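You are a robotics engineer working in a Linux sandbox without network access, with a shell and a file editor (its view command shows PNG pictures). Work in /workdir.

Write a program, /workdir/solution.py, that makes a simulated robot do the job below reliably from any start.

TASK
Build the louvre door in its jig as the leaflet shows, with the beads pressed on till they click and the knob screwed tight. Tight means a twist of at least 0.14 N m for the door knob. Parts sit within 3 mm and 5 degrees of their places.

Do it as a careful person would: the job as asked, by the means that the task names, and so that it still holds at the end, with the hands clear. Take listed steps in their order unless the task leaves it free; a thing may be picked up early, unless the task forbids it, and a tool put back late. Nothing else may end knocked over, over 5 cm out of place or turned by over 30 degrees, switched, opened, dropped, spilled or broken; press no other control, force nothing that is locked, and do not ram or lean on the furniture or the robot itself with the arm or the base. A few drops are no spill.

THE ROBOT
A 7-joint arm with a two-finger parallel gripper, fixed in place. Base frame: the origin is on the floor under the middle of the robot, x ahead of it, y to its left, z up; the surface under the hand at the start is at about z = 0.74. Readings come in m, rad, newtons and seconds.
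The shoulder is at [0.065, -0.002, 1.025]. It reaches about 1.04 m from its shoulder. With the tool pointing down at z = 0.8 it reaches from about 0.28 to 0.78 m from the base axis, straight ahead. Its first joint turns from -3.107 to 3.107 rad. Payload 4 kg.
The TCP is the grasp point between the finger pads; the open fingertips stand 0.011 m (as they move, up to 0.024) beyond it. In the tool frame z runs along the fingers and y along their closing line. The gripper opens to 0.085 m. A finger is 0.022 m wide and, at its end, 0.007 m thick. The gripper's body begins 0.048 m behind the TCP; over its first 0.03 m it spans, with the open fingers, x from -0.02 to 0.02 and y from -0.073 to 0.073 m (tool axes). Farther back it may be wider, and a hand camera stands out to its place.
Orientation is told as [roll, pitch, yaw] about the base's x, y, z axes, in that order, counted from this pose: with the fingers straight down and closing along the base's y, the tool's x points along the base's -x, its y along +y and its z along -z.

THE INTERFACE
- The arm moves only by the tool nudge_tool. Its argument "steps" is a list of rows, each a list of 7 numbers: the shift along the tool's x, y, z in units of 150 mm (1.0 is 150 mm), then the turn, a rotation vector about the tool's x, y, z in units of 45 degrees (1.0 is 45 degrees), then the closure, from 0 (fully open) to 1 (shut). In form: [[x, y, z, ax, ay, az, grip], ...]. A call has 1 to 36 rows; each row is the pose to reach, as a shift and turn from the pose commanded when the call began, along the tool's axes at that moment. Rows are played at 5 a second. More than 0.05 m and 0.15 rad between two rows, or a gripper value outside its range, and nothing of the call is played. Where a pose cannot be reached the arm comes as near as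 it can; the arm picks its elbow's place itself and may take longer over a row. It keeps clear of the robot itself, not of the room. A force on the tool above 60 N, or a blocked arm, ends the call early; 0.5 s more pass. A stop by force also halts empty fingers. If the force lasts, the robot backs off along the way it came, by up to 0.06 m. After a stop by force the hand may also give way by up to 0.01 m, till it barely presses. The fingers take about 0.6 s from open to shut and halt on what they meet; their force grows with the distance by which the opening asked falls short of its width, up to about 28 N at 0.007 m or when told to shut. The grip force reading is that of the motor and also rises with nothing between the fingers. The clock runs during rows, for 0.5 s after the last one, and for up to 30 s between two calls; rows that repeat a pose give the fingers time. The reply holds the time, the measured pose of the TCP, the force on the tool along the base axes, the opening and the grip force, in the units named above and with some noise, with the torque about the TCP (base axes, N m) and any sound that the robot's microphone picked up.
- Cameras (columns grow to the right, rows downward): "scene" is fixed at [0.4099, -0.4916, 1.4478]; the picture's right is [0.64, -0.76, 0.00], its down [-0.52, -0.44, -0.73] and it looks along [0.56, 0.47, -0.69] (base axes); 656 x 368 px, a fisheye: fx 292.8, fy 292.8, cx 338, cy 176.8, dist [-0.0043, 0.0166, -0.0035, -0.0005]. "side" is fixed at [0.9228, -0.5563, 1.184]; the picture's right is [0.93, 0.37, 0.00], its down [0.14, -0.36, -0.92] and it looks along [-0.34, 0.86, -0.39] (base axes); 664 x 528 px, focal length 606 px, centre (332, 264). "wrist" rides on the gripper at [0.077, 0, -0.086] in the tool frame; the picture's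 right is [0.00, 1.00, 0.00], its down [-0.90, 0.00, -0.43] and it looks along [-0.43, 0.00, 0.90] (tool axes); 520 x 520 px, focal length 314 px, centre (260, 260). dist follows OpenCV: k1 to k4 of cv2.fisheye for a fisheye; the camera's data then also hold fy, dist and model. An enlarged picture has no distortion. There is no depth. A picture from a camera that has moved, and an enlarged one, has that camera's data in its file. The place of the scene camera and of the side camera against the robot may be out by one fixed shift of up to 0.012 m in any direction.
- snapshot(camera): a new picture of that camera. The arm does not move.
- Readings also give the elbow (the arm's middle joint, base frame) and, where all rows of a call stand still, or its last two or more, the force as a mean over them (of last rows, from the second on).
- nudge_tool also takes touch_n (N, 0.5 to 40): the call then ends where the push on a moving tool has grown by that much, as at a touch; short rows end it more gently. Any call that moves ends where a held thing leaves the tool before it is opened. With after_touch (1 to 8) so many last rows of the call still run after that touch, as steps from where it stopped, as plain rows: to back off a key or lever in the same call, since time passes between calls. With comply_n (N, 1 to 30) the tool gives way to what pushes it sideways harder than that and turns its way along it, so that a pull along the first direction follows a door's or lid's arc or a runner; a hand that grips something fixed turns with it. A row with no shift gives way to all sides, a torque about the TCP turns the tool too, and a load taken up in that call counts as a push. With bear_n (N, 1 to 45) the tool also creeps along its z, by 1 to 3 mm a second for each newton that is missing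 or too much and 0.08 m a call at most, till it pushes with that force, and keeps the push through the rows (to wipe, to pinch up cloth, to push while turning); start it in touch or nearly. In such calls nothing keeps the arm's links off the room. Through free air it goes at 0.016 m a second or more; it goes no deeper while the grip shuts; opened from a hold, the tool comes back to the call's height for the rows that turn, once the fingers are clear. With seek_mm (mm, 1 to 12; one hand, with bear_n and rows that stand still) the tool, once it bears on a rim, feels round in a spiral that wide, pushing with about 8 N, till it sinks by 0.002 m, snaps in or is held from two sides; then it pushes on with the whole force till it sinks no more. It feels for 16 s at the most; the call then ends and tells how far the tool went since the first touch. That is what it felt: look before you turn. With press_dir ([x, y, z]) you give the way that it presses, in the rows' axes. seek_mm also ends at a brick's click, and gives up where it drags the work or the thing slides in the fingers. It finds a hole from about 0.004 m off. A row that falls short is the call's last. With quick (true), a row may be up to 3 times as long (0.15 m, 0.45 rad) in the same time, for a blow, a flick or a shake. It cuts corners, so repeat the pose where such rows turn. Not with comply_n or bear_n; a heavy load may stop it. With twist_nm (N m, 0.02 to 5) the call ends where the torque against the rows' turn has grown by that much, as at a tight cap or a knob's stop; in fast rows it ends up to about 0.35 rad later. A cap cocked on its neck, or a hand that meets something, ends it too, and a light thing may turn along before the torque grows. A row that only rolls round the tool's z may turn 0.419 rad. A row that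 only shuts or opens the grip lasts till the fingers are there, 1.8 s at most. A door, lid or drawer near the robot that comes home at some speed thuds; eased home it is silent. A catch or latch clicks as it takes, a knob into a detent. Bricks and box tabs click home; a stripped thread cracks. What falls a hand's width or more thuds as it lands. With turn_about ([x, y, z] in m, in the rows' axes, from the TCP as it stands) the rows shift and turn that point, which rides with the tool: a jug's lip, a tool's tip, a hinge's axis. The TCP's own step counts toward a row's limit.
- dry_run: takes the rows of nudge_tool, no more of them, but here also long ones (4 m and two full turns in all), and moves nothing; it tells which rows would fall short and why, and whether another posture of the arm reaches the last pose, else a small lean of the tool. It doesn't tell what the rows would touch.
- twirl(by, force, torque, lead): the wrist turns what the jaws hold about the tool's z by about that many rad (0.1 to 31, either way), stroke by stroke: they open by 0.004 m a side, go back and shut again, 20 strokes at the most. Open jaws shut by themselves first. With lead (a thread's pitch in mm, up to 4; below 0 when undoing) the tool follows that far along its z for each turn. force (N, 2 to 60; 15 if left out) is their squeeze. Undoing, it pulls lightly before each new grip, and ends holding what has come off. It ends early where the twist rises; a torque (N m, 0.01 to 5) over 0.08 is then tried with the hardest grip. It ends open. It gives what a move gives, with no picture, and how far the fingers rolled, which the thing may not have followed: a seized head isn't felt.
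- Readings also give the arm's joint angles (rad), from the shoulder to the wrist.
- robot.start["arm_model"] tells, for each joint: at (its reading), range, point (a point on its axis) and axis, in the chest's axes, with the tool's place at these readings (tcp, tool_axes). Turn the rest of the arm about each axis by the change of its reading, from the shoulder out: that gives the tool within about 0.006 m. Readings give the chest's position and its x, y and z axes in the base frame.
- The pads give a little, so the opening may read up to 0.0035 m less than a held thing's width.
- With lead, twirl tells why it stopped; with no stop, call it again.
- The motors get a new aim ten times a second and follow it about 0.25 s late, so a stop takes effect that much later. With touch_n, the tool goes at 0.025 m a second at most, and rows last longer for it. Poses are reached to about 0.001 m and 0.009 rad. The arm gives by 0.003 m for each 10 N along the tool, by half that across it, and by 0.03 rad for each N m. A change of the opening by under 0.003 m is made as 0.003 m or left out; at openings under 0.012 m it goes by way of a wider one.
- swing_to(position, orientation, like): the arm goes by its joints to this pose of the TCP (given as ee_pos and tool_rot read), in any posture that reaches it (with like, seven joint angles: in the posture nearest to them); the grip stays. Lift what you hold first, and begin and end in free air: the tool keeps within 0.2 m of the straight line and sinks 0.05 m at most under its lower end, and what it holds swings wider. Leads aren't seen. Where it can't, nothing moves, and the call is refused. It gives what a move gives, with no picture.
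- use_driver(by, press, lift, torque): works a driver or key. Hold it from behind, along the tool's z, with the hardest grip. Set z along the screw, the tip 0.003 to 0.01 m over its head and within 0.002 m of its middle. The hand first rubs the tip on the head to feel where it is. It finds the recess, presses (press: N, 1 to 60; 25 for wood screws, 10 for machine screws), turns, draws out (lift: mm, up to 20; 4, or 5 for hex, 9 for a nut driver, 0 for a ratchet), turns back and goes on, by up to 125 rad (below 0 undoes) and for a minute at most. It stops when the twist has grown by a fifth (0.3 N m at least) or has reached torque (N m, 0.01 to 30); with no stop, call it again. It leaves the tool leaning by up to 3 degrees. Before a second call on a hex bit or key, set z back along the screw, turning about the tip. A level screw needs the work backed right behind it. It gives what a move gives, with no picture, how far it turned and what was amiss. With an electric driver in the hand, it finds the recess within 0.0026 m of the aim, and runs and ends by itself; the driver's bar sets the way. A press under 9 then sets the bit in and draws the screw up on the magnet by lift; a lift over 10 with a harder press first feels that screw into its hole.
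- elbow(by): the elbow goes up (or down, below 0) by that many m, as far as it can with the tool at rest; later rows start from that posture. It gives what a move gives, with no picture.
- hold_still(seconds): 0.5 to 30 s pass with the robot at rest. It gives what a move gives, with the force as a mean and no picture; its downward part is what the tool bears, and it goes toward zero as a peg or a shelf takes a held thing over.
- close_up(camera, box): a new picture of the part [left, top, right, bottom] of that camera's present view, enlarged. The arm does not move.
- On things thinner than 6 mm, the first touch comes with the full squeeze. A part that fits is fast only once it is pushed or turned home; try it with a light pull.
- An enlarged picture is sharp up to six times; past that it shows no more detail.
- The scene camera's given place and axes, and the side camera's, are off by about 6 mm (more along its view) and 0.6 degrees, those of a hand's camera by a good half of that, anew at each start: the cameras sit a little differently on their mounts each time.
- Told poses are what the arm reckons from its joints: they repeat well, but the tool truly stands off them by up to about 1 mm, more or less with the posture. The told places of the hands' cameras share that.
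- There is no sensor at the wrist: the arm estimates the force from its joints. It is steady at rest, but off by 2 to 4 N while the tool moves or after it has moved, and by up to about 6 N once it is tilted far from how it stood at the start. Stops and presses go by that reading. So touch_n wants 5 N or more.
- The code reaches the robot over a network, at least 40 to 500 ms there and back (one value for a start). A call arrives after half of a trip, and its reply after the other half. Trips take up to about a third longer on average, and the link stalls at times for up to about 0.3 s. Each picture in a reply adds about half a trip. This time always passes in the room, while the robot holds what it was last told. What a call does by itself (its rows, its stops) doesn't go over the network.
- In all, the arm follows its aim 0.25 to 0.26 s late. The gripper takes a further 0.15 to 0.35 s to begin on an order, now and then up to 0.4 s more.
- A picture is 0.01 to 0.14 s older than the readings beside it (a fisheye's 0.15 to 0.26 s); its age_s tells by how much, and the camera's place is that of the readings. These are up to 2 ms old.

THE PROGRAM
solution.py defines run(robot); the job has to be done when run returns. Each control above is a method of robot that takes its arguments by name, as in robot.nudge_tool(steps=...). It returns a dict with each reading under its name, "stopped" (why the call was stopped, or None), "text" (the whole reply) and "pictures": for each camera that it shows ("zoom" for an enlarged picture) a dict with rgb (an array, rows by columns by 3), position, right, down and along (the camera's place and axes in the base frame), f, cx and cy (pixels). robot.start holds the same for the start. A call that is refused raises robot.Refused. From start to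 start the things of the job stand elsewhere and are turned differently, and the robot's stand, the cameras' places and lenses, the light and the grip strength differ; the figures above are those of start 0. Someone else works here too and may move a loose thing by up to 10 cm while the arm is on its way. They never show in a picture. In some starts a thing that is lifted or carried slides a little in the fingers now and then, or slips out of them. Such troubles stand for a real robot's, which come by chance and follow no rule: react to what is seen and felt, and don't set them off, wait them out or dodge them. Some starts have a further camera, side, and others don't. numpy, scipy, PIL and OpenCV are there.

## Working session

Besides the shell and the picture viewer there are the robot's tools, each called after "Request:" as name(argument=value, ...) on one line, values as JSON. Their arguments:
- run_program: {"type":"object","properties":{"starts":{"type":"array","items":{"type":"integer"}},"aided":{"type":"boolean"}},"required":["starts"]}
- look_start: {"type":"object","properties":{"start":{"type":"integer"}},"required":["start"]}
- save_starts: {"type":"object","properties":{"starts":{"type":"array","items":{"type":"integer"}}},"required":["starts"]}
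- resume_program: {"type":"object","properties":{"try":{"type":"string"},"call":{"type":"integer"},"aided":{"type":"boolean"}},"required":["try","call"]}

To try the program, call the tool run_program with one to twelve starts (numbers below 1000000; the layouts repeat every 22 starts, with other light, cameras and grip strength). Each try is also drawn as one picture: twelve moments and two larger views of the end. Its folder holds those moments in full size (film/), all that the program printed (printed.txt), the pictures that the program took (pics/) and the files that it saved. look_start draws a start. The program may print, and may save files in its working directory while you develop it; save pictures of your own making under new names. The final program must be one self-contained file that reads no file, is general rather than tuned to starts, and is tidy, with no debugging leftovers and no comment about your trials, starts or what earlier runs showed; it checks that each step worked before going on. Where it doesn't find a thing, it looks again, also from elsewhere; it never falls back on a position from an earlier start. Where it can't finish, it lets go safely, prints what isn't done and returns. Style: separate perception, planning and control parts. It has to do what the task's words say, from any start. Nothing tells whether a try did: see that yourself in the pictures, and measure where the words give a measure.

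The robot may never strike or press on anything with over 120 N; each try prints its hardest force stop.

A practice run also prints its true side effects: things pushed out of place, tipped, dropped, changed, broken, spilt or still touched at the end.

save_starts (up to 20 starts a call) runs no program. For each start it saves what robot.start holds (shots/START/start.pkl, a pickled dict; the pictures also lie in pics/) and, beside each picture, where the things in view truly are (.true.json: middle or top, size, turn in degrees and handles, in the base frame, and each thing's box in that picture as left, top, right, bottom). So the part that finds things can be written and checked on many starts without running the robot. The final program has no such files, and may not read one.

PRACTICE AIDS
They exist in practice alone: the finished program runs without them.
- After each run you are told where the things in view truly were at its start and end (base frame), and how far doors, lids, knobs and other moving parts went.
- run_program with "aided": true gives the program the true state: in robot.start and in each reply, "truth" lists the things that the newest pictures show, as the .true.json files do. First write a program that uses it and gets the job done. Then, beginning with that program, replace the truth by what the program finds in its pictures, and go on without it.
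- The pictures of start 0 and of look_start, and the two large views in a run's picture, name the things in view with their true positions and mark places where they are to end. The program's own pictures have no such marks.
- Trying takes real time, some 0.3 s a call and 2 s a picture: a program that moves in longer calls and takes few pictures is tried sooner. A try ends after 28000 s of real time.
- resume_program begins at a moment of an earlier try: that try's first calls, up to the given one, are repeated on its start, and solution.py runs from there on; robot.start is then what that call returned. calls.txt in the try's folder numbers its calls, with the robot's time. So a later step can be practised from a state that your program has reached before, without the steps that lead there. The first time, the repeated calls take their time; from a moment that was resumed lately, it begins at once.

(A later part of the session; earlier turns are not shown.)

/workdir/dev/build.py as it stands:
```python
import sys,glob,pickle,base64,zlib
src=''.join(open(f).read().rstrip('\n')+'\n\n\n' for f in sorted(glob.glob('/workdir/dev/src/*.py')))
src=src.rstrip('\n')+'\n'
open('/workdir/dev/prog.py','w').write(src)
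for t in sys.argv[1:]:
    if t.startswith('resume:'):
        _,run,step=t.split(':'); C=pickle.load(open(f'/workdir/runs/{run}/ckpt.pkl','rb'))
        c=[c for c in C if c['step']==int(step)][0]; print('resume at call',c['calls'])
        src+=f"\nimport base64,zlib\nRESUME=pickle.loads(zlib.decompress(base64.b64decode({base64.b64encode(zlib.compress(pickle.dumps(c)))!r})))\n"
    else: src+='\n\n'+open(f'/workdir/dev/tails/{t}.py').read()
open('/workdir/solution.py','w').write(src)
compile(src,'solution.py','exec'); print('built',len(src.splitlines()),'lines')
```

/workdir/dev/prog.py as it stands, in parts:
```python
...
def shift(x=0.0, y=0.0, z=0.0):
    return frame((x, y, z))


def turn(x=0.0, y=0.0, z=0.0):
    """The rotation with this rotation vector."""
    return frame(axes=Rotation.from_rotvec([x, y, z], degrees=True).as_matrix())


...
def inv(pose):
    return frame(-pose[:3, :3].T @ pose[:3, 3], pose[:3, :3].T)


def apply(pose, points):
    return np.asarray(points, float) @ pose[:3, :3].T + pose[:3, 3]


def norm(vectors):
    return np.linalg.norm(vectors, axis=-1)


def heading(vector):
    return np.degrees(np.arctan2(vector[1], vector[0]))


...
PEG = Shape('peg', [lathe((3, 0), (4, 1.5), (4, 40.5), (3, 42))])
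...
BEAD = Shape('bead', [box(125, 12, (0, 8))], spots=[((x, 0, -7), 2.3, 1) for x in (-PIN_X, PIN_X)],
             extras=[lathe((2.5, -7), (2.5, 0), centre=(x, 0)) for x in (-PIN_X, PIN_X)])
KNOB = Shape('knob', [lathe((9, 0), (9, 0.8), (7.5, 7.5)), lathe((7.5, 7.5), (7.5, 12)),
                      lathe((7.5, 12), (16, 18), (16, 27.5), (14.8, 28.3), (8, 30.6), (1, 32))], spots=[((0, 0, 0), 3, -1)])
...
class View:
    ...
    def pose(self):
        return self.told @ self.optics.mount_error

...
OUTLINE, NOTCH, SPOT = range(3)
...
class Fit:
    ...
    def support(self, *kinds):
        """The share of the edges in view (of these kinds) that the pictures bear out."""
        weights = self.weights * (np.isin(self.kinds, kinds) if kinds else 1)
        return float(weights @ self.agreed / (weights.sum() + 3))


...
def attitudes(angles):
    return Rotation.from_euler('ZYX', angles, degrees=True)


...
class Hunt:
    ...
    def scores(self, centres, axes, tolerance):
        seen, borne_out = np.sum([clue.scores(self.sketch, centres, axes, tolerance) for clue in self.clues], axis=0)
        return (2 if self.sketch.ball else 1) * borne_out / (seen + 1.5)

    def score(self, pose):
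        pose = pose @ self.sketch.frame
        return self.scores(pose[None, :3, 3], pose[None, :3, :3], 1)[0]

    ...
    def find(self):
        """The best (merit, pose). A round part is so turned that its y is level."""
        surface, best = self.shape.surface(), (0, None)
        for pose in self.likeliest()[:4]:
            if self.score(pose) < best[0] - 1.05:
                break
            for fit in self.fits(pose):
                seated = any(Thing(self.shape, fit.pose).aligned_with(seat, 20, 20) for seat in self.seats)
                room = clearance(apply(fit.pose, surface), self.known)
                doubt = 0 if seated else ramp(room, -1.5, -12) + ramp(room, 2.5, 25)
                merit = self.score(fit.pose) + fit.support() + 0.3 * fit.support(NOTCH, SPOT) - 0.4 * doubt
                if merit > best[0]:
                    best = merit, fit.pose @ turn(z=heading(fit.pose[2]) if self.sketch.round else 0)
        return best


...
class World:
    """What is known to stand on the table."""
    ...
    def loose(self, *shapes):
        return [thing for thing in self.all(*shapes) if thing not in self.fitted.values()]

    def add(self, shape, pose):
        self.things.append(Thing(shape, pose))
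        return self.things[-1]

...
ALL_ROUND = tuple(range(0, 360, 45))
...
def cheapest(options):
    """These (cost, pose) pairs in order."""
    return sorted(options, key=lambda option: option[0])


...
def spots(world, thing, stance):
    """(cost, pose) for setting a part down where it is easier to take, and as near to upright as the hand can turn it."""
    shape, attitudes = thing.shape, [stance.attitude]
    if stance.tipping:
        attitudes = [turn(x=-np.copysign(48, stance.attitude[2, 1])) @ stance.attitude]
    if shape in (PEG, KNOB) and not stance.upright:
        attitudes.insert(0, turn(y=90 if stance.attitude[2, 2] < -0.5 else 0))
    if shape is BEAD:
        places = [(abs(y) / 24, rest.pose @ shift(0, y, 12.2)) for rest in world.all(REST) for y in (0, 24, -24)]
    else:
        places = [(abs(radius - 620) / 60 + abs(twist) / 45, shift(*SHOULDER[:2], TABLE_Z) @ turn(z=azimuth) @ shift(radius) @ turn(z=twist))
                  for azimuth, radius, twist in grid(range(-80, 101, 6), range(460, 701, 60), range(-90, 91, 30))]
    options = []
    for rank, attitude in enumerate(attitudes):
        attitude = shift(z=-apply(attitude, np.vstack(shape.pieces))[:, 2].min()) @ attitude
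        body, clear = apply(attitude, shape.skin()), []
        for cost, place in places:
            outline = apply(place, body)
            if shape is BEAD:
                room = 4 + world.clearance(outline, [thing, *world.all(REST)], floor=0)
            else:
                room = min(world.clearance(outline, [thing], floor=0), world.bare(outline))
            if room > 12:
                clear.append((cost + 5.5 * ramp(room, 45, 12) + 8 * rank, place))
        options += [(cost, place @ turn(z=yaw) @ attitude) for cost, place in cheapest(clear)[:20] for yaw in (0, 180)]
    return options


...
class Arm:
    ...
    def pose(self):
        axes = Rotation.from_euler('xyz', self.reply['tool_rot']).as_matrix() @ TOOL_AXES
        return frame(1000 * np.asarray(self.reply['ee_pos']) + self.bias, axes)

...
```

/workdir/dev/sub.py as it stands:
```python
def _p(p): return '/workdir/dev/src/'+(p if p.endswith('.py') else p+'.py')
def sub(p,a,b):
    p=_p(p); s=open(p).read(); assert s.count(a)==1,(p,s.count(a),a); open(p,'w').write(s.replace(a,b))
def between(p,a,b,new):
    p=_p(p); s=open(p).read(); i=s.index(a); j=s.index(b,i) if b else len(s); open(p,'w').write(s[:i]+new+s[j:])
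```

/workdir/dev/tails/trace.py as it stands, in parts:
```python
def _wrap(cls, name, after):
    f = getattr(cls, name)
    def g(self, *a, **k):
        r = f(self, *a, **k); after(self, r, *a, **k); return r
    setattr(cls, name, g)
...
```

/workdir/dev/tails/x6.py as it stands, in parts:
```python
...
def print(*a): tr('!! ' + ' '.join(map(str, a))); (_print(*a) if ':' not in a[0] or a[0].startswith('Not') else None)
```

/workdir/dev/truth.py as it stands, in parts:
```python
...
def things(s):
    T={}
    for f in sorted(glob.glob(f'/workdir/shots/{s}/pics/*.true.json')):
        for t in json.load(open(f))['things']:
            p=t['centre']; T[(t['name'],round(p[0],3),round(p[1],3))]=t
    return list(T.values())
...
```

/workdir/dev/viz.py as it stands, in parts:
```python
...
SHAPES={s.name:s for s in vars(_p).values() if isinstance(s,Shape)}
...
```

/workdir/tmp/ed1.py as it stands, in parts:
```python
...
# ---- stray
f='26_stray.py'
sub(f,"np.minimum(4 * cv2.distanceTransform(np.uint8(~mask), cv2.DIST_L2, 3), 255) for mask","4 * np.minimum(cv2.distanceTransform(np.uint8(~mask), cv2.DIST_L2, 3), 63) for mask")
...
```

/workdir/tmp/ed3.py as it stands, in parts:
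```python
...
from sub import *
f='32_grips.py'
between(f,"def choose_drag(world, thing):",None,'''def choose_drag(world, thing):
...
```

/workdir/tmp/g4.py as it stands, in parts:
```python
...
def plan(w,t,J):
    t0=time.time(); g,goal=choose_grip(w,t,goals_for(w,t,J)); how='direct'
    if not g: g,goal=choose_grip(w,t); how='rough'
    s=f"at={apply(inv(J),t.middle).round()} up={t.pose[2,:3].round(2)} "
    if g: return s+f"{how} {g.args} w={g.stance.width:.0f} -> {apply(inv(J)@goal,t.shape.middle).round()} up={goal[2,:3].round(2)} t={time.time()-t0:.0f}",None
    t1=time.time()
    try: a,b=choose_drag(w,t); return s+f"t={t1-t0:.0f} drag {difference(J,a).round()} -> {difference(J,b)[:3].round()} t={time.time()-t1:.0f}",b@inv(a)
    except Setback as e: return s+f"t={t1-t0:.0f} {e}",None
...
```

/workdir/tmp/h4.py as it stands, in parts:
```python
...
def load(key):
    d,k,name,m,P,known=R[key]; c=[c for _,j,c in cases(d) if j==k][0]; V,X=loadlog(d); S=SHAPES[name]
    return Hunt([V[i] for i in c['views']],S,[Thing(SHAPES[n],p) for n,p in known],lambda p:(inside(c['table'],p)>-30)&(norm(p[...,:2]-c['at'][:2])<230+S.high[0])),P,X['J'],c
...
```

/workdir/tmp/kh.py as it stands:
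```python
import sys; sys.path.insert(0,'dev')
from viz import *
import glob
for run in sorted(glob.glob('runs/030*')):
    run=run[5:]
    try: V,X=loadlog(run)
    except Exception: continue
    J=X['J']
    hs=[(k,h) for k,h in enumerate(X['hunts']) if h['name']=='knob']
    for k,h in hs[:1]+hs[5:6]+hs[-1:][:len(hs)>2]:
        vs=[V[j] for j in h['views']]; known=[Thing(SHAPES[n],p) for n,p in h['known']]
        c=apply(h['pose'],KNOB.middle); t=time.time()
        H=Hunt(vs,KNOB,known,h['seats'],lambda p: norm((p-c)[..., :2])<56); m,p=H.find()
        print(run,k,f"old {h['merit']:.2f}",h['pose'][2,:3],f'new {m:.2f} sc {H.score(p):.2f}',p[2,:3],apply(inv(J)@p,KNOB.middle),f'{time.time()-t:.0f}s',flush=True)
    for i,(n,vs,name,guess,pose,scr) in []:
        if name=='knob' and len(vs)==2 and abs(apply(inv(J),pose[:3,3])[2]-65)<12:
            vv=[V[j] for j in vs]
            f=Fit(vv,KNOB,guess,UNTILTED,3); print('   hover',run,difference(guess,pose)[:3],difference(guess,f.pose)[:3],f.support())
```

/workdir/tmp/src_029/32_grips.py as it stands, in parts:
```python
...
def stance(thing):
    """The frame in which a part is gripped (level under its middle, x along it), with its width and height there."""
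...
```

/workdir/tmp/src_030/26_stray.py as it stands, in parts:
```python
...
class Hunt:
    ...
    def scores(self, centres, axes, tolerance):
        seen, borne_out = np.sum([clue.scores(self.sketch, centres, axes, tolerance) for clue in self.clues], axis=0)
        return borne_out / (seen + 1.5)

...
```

```bash
cd /workdir && python3 - <<'E'
import sys; sys.path.insert(0,'dev')
from sub import *
sub('26_stray',"return (2 if self.sketch.ball else 1) * borne_out / (seen + 1.5)","return borne_out / (seen + 1.5)")
between('26_stray',"                merit = self.score(fit.pose)",None,'''                evidence = min(4 * self.score(fit.pose), 0.6) if self.sketch.ball else self.score(fit.pose)
                merit = evidence + fit.support() + 0.3 * fit.support(NOTCH, SPOT) - 0.4 * doubt
                if merit > best[0]:
                    best = merit, self.tidied(fit.pose, room)
        return best

    def tidied(self, pose, room):
        """A round part is so turned that its y is level; a knob that all but stands is taken to stand."""
        if self.sketch.ball and pose[2, 2] > 0.97 and abs(room) < 5:
            return shift(*apply(pose, self.shape.middle)[:2], pose[2, 3] - room - 9 * norm(pose[2, :2]))
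        return pose @ turn(z=heading(pose[2]) if self.sketch.round else 0)
''')
sub('26_stray','"""The best (merit, pose). A round part is so turned that its y is level."""','"""The best (merit, pose)."""')
E
python3 dev/build.py; sed -i "s/w.clutter=cKDTree(\(.*\))$/c=\1; w.clutter=c if isinstance(c,cKDTree) else cKDTree(c)/" tmp/g4.py;  (python3 tmp/kh.py > tmp/kh.txt &  python3 tmp/g4.py 030_start121.0 030_start113.15 030_start113.17 030_start114.1 030_start120.6; wait; cat tmp/kh.txt)
```

```text
built 2117 lines
030_start121.0 rail at=[-284.  -18.    3.] up=[ 0.   -0.01 -1.  ] direct (0.0, 16.0, 14.0, 0.0, 0.0, 0.0, 0.0) w=42 -> [-290.  133.   13.] up=[ 0.   -0.74 -0.67] t=3
030_start113.15 slat at=[422. -84.  14.] up=[-0.    1.    0.01] t=15 drag [ 421. -146.   41.  180.    0.   -0.] -> [ 448. -221.   41.] t=17
030_start113.15 slat at=[ 441. -137.   14.] up=[-0.    1.    0.01] rough (-20.0, 0.7, 14.0, 0.0, 0.0, 0.0, 0.0) w=30 -> [-510.  104.   -9.] up=[ 0.  1. -0.] t=7
030_start113.17 slat at=[ 335. -177.   -8.] up=[ 0.    1.   -0.03] t=16 drag [ 290. -179.   19.  180.    4.   -0.] -> [ 410. -174.   19.] t=5
030_start113.17 slat at=[ 419. -173.   -8.] up=[ 0.    1.   -0.03] rough (58.0, 0.7, 14.0, 0.0, 0.0, 0.0, -12.0) w=30 -> [-510.  104.   -9.] up=[ 0.  1. -0.] t=5
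030_start114.1 peg at=[-156.  200.   -9.] up=[ 1.   -0.    0.02] rough (0.0, 1.8, 14.0, 180.0, -30.0, 0.0, 0.0) w=8 -> [-277.  191.   -8.] up=[1. 0. 0.] t=103
030_start120.6 peg at=[-241.  182.   -6.] up=[ 1.   -0.    0.02] rough (0.0, 1.8, 14.0, 0.0, -60.0, 0.0, 12.0) w=8 -> [-276.   87.   10.] up=[0. 0. 1.] t=118
030_start115 6 old 1.02 [0.14 0.   0.99] new 1.33 sc 0.32 [0. 0. 1.] [-144.77  177.3     3.72] 15s
030_start115 8 old 1.02 [0.05 0.   1.  ] new 1.42 sc 0.24 [0. 0. 1.] [-144.55  177.68    3.72] 14s
030_start117 5 old 0.98 [ 0.11 -0.    0.99] new 1.26 sc 0.28 [0. 0. 1.] [-48.35 204.62   3.64] 37s
030_start117 9 old 0.97 [0.06 0.   1.  ] new 1.26 sc 0.29 [0. 0. 1.] [-48.18 203.99   3.66] 37s
030_start119 10 old 0.88 [ 0.06 -0.    1.  ] new 1.46 sc 0.23 [0.51 0.   0.86] [-65.19  46.81  34.5 ] 21s
030_start119 15 old 1.03 [ 0.07 -0.    1.  ] new 1.43 sc 0.31 [ 0.51 -0.    0.86] [-65.32  46.63  34.75] 16s
030_start119 21 old 0.73 [1.   0.   0.06] new 1.40 sc 0.14 [ 1.   -0.    0.01] [-444.79   12.24    3.47] 7s
030_start122 4 old 1.08 [ 0.08 -0.    1.  ] new 1.34 sc 0.33 [0. 0. 1.] [-61.8  158.43   4.52] 11s
```

```bash
cd /workdir && python3 - <<'E'
import sys; sys.path.insert(0,'dev')
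from sub import *
sub('32_grips',"""    shape, attitudes = thing.shape, [stance.attitude]
""","""    shape, attitudes = thing.shape, [stance.attitude]
    twists, yaws, count = ([0], ALL_ROUND, 5) if shape in (PEG, KNOB) else (range(-90, 91, 30), (0, 180), 20)
""")
sub('32_grips',"range(460, 701, 60), range(-90, 91, 30))]","range(460, 701, 60), twists)]")
sub('32_grips',"for cost, place in cheapest(clear)[:20] for yaw in (0, 180)]","for cost, place in cheapest(clear)[:count] for yaw in yaws]")
E
python3 dev/build.py; grep -h 'HUNT.* peg' runs/030_start1*/trace.txt | wc -l; K=$(for r in runs/030_start1* runs/029_start10[0-9]; do grep 'HUNT.* peg' $r/trace.txt | grep -v 'up=\[ *-\?0\.[0-9]* *-\?0\.[0-9]* *1\. *\]' | awk -v r=${r#runs/} '{m=$0; sub(/.*m=/,"",m); if(m+0>1.15){k=$1; sub(/HUNT/,"",k); print r"."k}}' | head -2; done); echo $K; timeout 560 python3 tmp/g4.py 030_start119.21 030_start119.15 $K
```

```text
built 2118 lines
28
030_start113.0 030_start113.4 030_start114.1 030_start115.1 030_start117.1 030_start118.0 030_start118.2 030_start120.1 030_start120.4 030_start123.1 030_start123.2 029_start100.1 029_start100.2 029_start101.1 029_start103.8 029_start104.0 029_start104.1 029_start107.1 029_start107.3 029_start109.1 029_start109.2
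030_start119.21 knob at=[-446.   12.    4.] up=[1.   0.   0.06] rough (0.0, 3.0, 20.0, 180.0, 30.0, 8.0, 24.0) w=32 -> [-436.    6.    4.] up=[0. 0. 1.] t=8
030_start119.15 knob at=[-69.  47.  34.] up=[ 0.07 -0.    1.  ] rough (0.0, 10.0, 20.0, 315.0, 0.0, -8.0, 0.0) w=32 -> [-436.    6.    4.] up=[0. 0. 1.] t=0
030_start113.0 peg at=[-341. -164.   -9.] up=[1.   0.   0.01] rough (0.0, 1.8, 14.0, 180.0, 40.0, 0.0, 0.0) w=8 -> [-510.  104.    9.] up=[0. 0. 1.] t=25
030_start113.4 peg at=[-246.  189.   -9.] up=[ 1.   -0.    0.01] rough (0.0, 1.8, 14.0, 0.0, -40.0, 0.0, 0.0) w=8 -> [-510.  104.    9.] up=[0. 0. 1.] t=4
030_start114.1 peg at=[-156.  200.   -9.] up=[ 1.   -0.    0.02] rough (0.0, 1.8, 14.0, 0.0, -40.0, 0.0, 0.0) w=8 -> [-512.   66.    9.] up=[0. 0. 1.] t=4
030_start115.1 peg at=[-205.  190.   -9.] up=[ 1. -0.  0.] rough (0.0, 1.8, 14.0, 0.0, -40.0, 0.0, 0.0) w=8 -> [-312.  206.    9.] up=[0. 0. 1.] t=3
030_start117.1 peg at=[-401.  114.    8.] up=[ 1.   -0.    0.01] rough (-12.0, 1.8, 14.0, 0.0, -40.0, 0.0, 24.0) w=8 -> [-302.  132.    9.] up=[0. 0. 1.] t=16
030_start118.0 peg at=[-112.  116.   13.] up=[ 1. -0. -0.] rough (12.0, 1.8, 14.0, 0.0, -10.0, 0.0, 0.0) w=42 -> [-438.    5.   -7.] up=[1. 0. 0.] t=52
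030_start118.2 peg at=[-438.    5.   -8.] up=[ 1.   -0.    0.01] rough (0.0, 1.8, 14.0, 0.0, -40.0, 0.0, 0.0) w=8 -> [-253.   81.   10.] up=[0. 0. 1.] t=5
030_start120.1 peg at=[-245.  -30.   -9.] up=[ 1. -0.  0.] t=51 drag [-245.  -30.   19.  180.   -0.   -0.] -> [-249.  -11.   19.] t=7
030_start120.1 peg at=[-248.  -16.   -9.] up=[ 1. -0.  0.] t=50 drag [-248.  -16.   19.  180.   -0.   -0.] -> [-249.    3.   19.] t=5
030_start120.1 peg at=[-249.   -2.   -9.] up=[ 1. -0.  0.] t=51 drag [-249.   -2.   19.  180.   -0.   -0.] -> [-249.  -22.   19.] t=6
030_start120.4 peg at=[-250.  -14.   -8.] up=[ 1.   -0.    0.01] rough (0.0, 1.8, 14.0, 180.0, 30.0, 0.0, 0.0) w=8 -> [-391.   18.   10.] up=[0. 0. 1.] t=8
030_start123.1 peg at=[-147.   89.   20.] up=[ 0.04  0.   -1.  ] t=7 drag [-147.   89.   65.  153.   95.    0.] -> [-130.  187.   65.] t=3
030_start123.1 peg at=[-135.  158.   20.] up=[ 0.04  0.   -1.  ] direct (0.0, 30.0, 14.0, 45.0, 0.0, 0.0, 0.0) w=8 -> [147.  88.  24.] up=[-0.  0.  1.] t=0
030_start123.2 peg at=[-147.   89.   20.] up=[ 0.08 -0.   -1.  ] t=7 drag [-147.   89.   65.  142.  111.   -0.] -> [-123.  186.   65.] t=3
030_start123.2 peg at=[-130.  157.   20.] up=[ 0.08 -0.   -1.  ] direct (0.0, 30.0, 14.0, 0.0, 0.0, 0.0, 0.0) w=8 -> [147.  88.  24.] up=[0. 0. 1.] t=0
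029_start100.1 peg at=[-338.  108.   -8.] up=[ 1. -0. -0.] rough (0.0, 0.7, 14.0, 0.0, -40.0, 0.0, 0.0) w=8 -> [-251.   80.    9.] up=[0. 0. 1.] t=17
029_start100.2 peg at=[-131.   75.   34.] up=[ 1. -0.  0.] rough (0.0, 0.7, 14.0, 0.0, -40.0, 0.0, 0.0) w=8 -> [-251.   80.    9.] up=[0. 0. 1.] t=5
029_start101.1 peg at=[-236.  179.   -8.] up=[ 1. -0. -0.] rough (0.0, 1.8, 14.0, 0.0, -40.0, 0.0, 0.0) w=8 -> [-317.  114.    9.] up=[0. 0. 1.] t=8
029_start103.8 peg at=[-261.  205.   -9.] up=[ 1.  0. -0.] rough (0.0, 1.8, 14.0, 180.0, 40.0, 0.0, 0.0) w=8 -> [-326.  189.    9.] up=[0. 0. 1.] t=17
029_start104.0 peg at=[-207.  106.   -1.] up=[ 0.91 -0.    0.42] rough (5.0, 0.7, 14.0, 180.0, 40.0, 0.0, 0.0) w=8 -> [-301.  129.    9.] up=[0. 0. 1.] t=1
029_start104.1 peg at=[-208.  182.   -7.] up=[ 1.    0.   -0.01] rough (0.0, 0.7, 14.0, 180.0, 40.0, 0.0, 0.0) w=8 -> [-301.  129.    9.] up=[0. 0. 1.] t=4
029_start107.1 peg at=[-247.  140.   -8.] up=[ 1.    0.   -0.01] rough (0.0, 1.8, 14.0, 180.0, 40.0, 0.0, 0.0) w=8 -> [-324.  190.    9.] up=[0. 0. 1.] t=5
029_start107.3 peg at=[-147.   89.   20.] up=[ 0.04  0.   -1.  ] t=7 drag [-147.   89.   65.  100.  150.    0.] -> [-123.  186.   65.] t=3
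029_start107.3 peg at=[-130.  157.   20.] up=[ 0.04  0.   -1.  ] direct (0.0, 30.0, 14.0, 315.0, 0.0, 0.0, 0.0) w=8 -> [147.  88.  24.] up=[0. 0. 1.] t=0
029_start109.1 peg at=[-407.   94.    9.] up=[ 1.   -0.    0.02] rough (0.0, 1.8, 14.0, 0.0, -40.0, 0.0, 0.0) w=8 -> [-508.  105.    9.] up=[0. 0. 1.] t=10
029_start109.2 peg at=[-138.  216.   -8.] up=[ 1.   -0.   -0.01] rough (-12.0, 0.7, 14.0, 180.0, 20.0, 0.0, 24.0) w=8 -> [-251.  146.    9.] up=[0. 0. 1.] t=52
```

```bash
cd /workdir && python3 dev/build.py log trace t1 x7 resume:030_start121:2 && echo "STRAY=('rail',(-451,-82,0),(-284,-18,-12)); LAST=2; ATTEMPTS=2" >> solution.py
```

```text
resume at call 75
built 2238 lines
```

Request:
resume_program(try="030_start121", call=87, aided=true)

```text
start 121: the program ran to its end; ended at 447 s after 83 calls; force stops 0; side effects: none; picture: runs/031_start121/film.png
truly, at the start (base frame, m): knob stile middle [0.328, 0.39, 0.761], turned 50.0 degrees; plain stile middle [0.306, 0.494, 0.755], turned 40.0 degrees; door rail middle [0.962, 0.032, 0.755], turned -135.0 degrees; door rail middle [0.143, 0.498, 0.755], turned -62.0 degrees; walnut peg middle [0.289, 0.612, 0.767], turned -135.0 degrees; walnut peg middle [0.315, 0.586, 0.767], turned -135.0 degrees; walnut peg middle [0.315, 0.637, 0.767], turned -135.0 degrees; walnut peg middle [0.34, 0.612, 0.767], turned -135.0 degrees; louvre slat middle [0.623, -0.001, 0.77], turned -45.0 degrees; louvre slat middle [0.641, -0.019, 0.77], turned -45.0 degrees; louvre slat middle [0.66, -0.037, 0.77], turned -45.0 degrees; louvre slat middle [0.678, -0.056, 0.77], turned -45.0 degrees; louvre slat middle [0.697, -0.074, 0.77], turned -45.0 degrees; louvre slat middle [0.715, -0.092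, 0.77], turned -45.0 degrees; louvre slat middle [0.733, -0.111, 0.77], turned -45.0 degrees; louvre slat middle [0.752, -0.129, 0.77], turned -45.0 degrees
truly, at the end (base frame, m): knob stile middle [0.457, 0.174, 0.773], turned -45.0 degrees; plain stile middle [0.582, 0.299, 0.767], turned -45.0 degrees; door rail middle [0.962, 0.032, 0.755], turned -135.0 degrees; door rail middle [0.416, 0.341, 0.767], turned -45.0 degrees; walnut peg middle [0.289, 0.612, 0.767], turned -135.0 degrees; walnut peg middle [0.315, 0.586, 0.767], turned -135.0 degrees; walnut peg middle [0.315, 0.637, 0.767], turned -135.0 degrees; walnut peg middle [0.34, 0.612, 0.767], turned -135.0 degrees; louvre slat middle [0.623, -0.001, 0.77], turned -45.0 degrees; louvre slat middle [0.641, -0.019, 0.77], turned -45.0 degrees; louvre slat middle [0.66, -0.037, 0.77], turned -45.0 degrees; louvre slat middle [0.678, -0.056, 0.77], turned -45.0 degrees; louvre slat middle [0.697, -0.074, 0.77], turned -45.0 degrees; louvre slat middle [0.715, -0.092, 0.77], turned -45.0 degrees; louvre slat middle [0.733, -0.111, 0.77], turned -45.0 degrees; louvre slat middle [0.752, -0.129, 0.77], turned -45.0 degrees
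The door is built.
```

```bash
cd /workdir && grep -E 'HUNT|TAKE|LEAVE|!!|T6|touch_n.: 6' runs/031_start121/trace.txt | cut -c1-200
```

```text
  HUNT0 rail v[4, 5, 6, 7] m=1.33 sc=0.35 at=[-284.   -17.9    2.9] up=[ 0.   -0.01 -1.  ] yaw=103
  TAKE rail at=[-284.   -17.9    2.9] up=[ 0.   -0.01 -1.  ] yaw=103 (0.0, 16.0, 14.0, 0.0, 0.0, 0.0, 0.0) w=42.0
  LEAVE at=[-290.4  132.7   13.5] up=[ 0.   -0.74 -0.67] yaw=103
  #104 nudge n=21 {'touch_n': 6} F=[-1.5 -1.2  0.2] gap=42.0 stopped in row 11: TOUCH'  | err=[  0.8 -26.5 -23.1  -0.1   0.1   0.2] part=[-280.2  135.9   23.7]
  HUNT1 rail v[13, 14, 15, 16] m=1.56 sc=0.33 at=[-270.   137.4    9.3] up=[ 0. -1. -0.] yaw=103
  TAKE rail at=[-270.   137.4    9.3] up=[ 0. -1. -0.] yaw=103 (0.0, 16.0, 14.0, 0.0, 0.0, 0.0, 0.0) w=30.0
  LEAVE at=[-286.   133.7   13. ] up=[ 0.   -0.67  0.74] yaw=103
  #136 nudge n=21 {'touch_n': 6} F=[-3.1 -1.3 -0.5] gap=30.0 stopped in row 11: TOUCH'  | err=[ -0.  -26.7 -22.3   0.1   0.1   0.1] part=[-277.6  135.6    1.7]
  TAKE rail at=[-270.   138.     2.9] up=[-0. -0.  1.] yaw=103 (0.0, 14.0, 20.0, 0.0, 0.0, 0.0, 0.0) w=42.0
!! The door is built.
```

```bash
cd /workdir && grep -h 'HUNT.* bead' runs/0[23]*_start*/trace.txt | grep -v 'm=0' | cut -c1-130 | sed 's/v\[[^]]*\]//' | head -30; cat > tmp/g5.py <<'E'
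import sys; sys.path.insert(0,'/workdir/tmp')
from g4 import *
C=pickle.load(open('/workdir/runs/030_start112/ckpt.pkl','rb'))
for step,at in ((17,(300,150,-4)),(17,(60,20,38.1)),(18,(300,150,-4))):
    c=[c for c in C if c['step']==step][0]; w=World(); w.table,w.clutter=c['table'],c['clutter']; J=c['jig']
    for n,p in c['things']: w.add(SHAPES[n],p)
    w.fitted={k:w.things[i] for k,i in c['fitted'].items()}
    t=w.loose(BEAD)[0]; print([apply(inv(J),b.position) for b in w.loose(BEAD)])
    t.pose=J@shift(*at)@turn(z=10)@turn(x=180); t.astray=True
    print(plan(w,t,J)[0])
    t.pose=J@shift(*at)@turn(z=10)@shift(z=4)@turn(x=90)
    print(plan(w,t,J)[0])
E
python3 tmp/g5.py
```

```text
  HUNT47 bead  m=1.33 sc=0.38 at=[ 58.2 181.1  -1.9] up=[-0.   -0.58  0.81] yaw=-179
  HUNT48 bead  m=1.16 sc=0.42 at=[344.7  21.7   5.7] up=[-0.    0.44  0.9 ] yaw=-180
  HUNT49 bead  m=1.22 sc=0.41 at=[344.7  21.9   5.9] up=[-0.    0.44  0.9 ] yaw=-180
  HUNT50 bead  m=1.19 sc=0.42 at=[344.8  21.9   5.2] up=[-0.    0.44  0.9 ] yaw=-180
  HUNT51 bead  m=1.22 sc=0.45 at=[346.8  21.2   3.1] up=[-0.   -0.03 -1.  ] yaw=-180
  HUNT52 bead  m=1.23 sc=0.41 at=[346.6  21.8   5.9] up=[-0.    0.44  0.9 ] yaw=-180
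  HUNT53 bead  m=1.20 sc=0.44 at=[346.7  21.6   5.3] up=[-0.    0.45  0.89] yaw=-180
  HUNT54 bead  m=1.25 sc=0.44 at=[347.7  21.2   3.4] up=[-0.    0.01  1.  ] yaw=-180
  HUNT30 bead  m=1.21 sc=0.33 at=[ -0.7 -76.6  38.8] up=[ 0.04 -0.04  1.  ] yaw=1
  HUNT31 bead  m=1.18 sc=0.33 at=[  0.2 -76.6  40.3] up=[-0.04 -0.3   0.95] yaw=-179
  HUNT32 bead  m=1.16 sc=0.31 at=[ -0.7 -76.6  38.7] up=[ 0.05 -0.04  1.  ] yaw=1
  HUNT33 bead  m=1.14 sc=0.33 at=[  1.2 -76.4  40.1] up=[0.04 0.29 0.96] yaw=1
  HUNT34 bead  m=1.22 sc=0.36 at=[  0.4 -76.5  40.7] up=[0.04 0.31 0.95] yaw=1
  HUNT35 bead  m=1.11 sc=0.29 at=[ -1.6 -76.5  39.6] up=[-0.04 -0.23  0.97] yaw=-179
  HUNT36 bead  m=1.29 sc=0.43 at=[344.8  44.3   3.1] up=[0.   0.01 1.  ] yaw=0
  HUNT37 bead  m=1.18 sc=0.34 at=[  1.  -77.3  40.2] up=[0.04 0.29 0.96] yaw=1
  HUNT38 bead  m=1.25 sc=0.37 at=[  1.2 -76.8  43.6] up=[ 0.04 -0.56  0.83] yaw=1
  HUNT39 bead  m=1.41 sc=0.46 at=[  0.9 -72.1  39.4] up=[ 0.02 -0.3   0.95] yaw=3
  HUNT40 bead  m=1.25 sc=0.42 at=[345.2  44.2   3. ] up=[-0. -0.  1.] yaw=180
  HUNT41 bead  m=1.19 sc=0.33 at=[ -0.6 -77.4  38.4] up=[ 0.04 -0.05  1.  ] yaw=1
  HUNT42 bead  m=1.14 sc=0.33 at=[ -0.7 -77.4  39.5] up=[0.03 0.32 0.95] yaw=1
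  HUNT43 bead  m=1.19 sc=0.35 at=[ -0.4 -77.7  39.4] up=[-0.04  0.23  0.97] yaw=-179
  HUNT44 bead  m=1.27 sc=0.40 at=[ -1.2 -74.9  38.8] up=[-0.04  0.05  1.  ] yaw=-178
  HUNT45 bead  m=1.13 sc=0.30 at=[ -0.9 -76.8  39.9] up=[0.04 0.27 0.96] yaw=1
  HUNT46 bead  m=1.17 sc=0.34 at=[ -1.1 -76.9  39.4] up=[0.04 0.32 0.95] yaw=1
  HUNT47 bead  m=1.14 sc=0.32 at=[ -0.  -77.   39.6] up=[0.04 0.27 0.96] yaw=1
  HUNT48 bead  m=1.22 sc=0.41 at=[345.   45.5   7. ] up=[-0.    0.45  0.9 ] yaw=180
  HUNT49 bead  m=1.23 sc=0.38 at=[345.   45.2   3.1] up=[0.   0.04 1.  ] yaw=-180
  HUNT50 bead  m=1.19 sc=0.36 at=[345.   45.2   3. ] up=[ 0.   -0.01  1.  ] yaw=-180
  HUNT51 bead  m=1.11 sc=0.27 at=[ -1.2 -79.7  38.1] up=[0.04 0.01 1.  ] yaw=-1
[array([345.  ,  73.8 ,   0.09]), array([405.09,  20.75,   0.08])]
at=[300. 150.  -8.] up=[ 0. -0. -1.] t=16 drag [240. 134.  20. 179.  16.  -0.] -> [228. 150.  20.] t=12
at=[301. 146.  -0.] up=[ 0.  1. -0.] direct (-28.0, 16.0, 16.0, 0.0, -10.0, 0.0, 0.0) w=8 -> [346.  62.  11.] up=[0.   0.67 0.74] t=0
[array([345.  ,  73.8 ,   0.09]), array([405.09,  20.75,   0.08])]
at=[60. 20. 34.] up=[ 0. -0. -1.] direct (28.0, 1.5, 16.0, 0.0, 10.0, 0.0, 0.0) w=24 -> [346.  68.  12.] up=[ 0.   -0.74 -0.67] t=0
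at=[61. 16. 42.] up=[ 0.  1. -0.] direct (-50.0, 16.0, 16.0, 0.0, 0.0, 0.0, 0.0) w=8 -> [346.  62.  11.] up=[0.   0.67 0.74] t=0
[array([405.09,  20.75,   0.08])]
at=[300. 150.  -8.] up=[ 0. -0. -1.] t=16 drag [240. 134.  20. 179.  16.  -0.] -> [228. 150.  20.] t=12
at=[301. 146.  -0.] up=[ 0.  1. -0.] direct (-28.0, 16.0, 16.0, 0.0, -10.0, 0.0, 0.0) w=8 -> [345.  38.  11.] up=[0.   0.67 0.74] t=0
```

```bash
cd /workdir && python3 - <<'E'
import sys; sys.path.insert(0,'dev')
from sub import *
sub('32_grips',"        attitudes = [turn(x=-np.copysign(48, stance.attitude[2, 1])) @ stance.attitude]\n","        attitudes.insert(0, turn(x=-np.copysign(48, stance.attitude[2, 1])) @ stance.attitude)\n")
E
python3 dev/build.py && python3 tmp/g5.py | head -3; cat >> dev/tails/t1.py <<'E'
_wrap(Arm, 'unwind', lambda s, r: tr(f"  UNWOUND q={np.round(s.reply['joint angles'], 1)}"))
E
cp -r dev/src tmp/src_032; python3 dev/build.py log trace t1
```

```text
built 2118 lines
[array([345.  ,  73.8 ,   0.09]), array([405.09,  20.75,   0.08])]
at=[300. 150.  -8.] up=[ 0. -0. -1.] direct (-28.0, 1.5, 16.0, 0.0, -10.0, 0.0, 0.0) w=24 -> [346.  71.   4.] up=[ 0. -0. -1.] t=7
at=[301. 146.  -0.] up=[ 0.  1. -0.] direct (-28.0, 16.0, 16.0, 0.0, -10.0, 0.0, 0.0) w=8 -> [346.  62.  11.] up=[0.   0.67 0.74] t=0
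built 2226 lines
```

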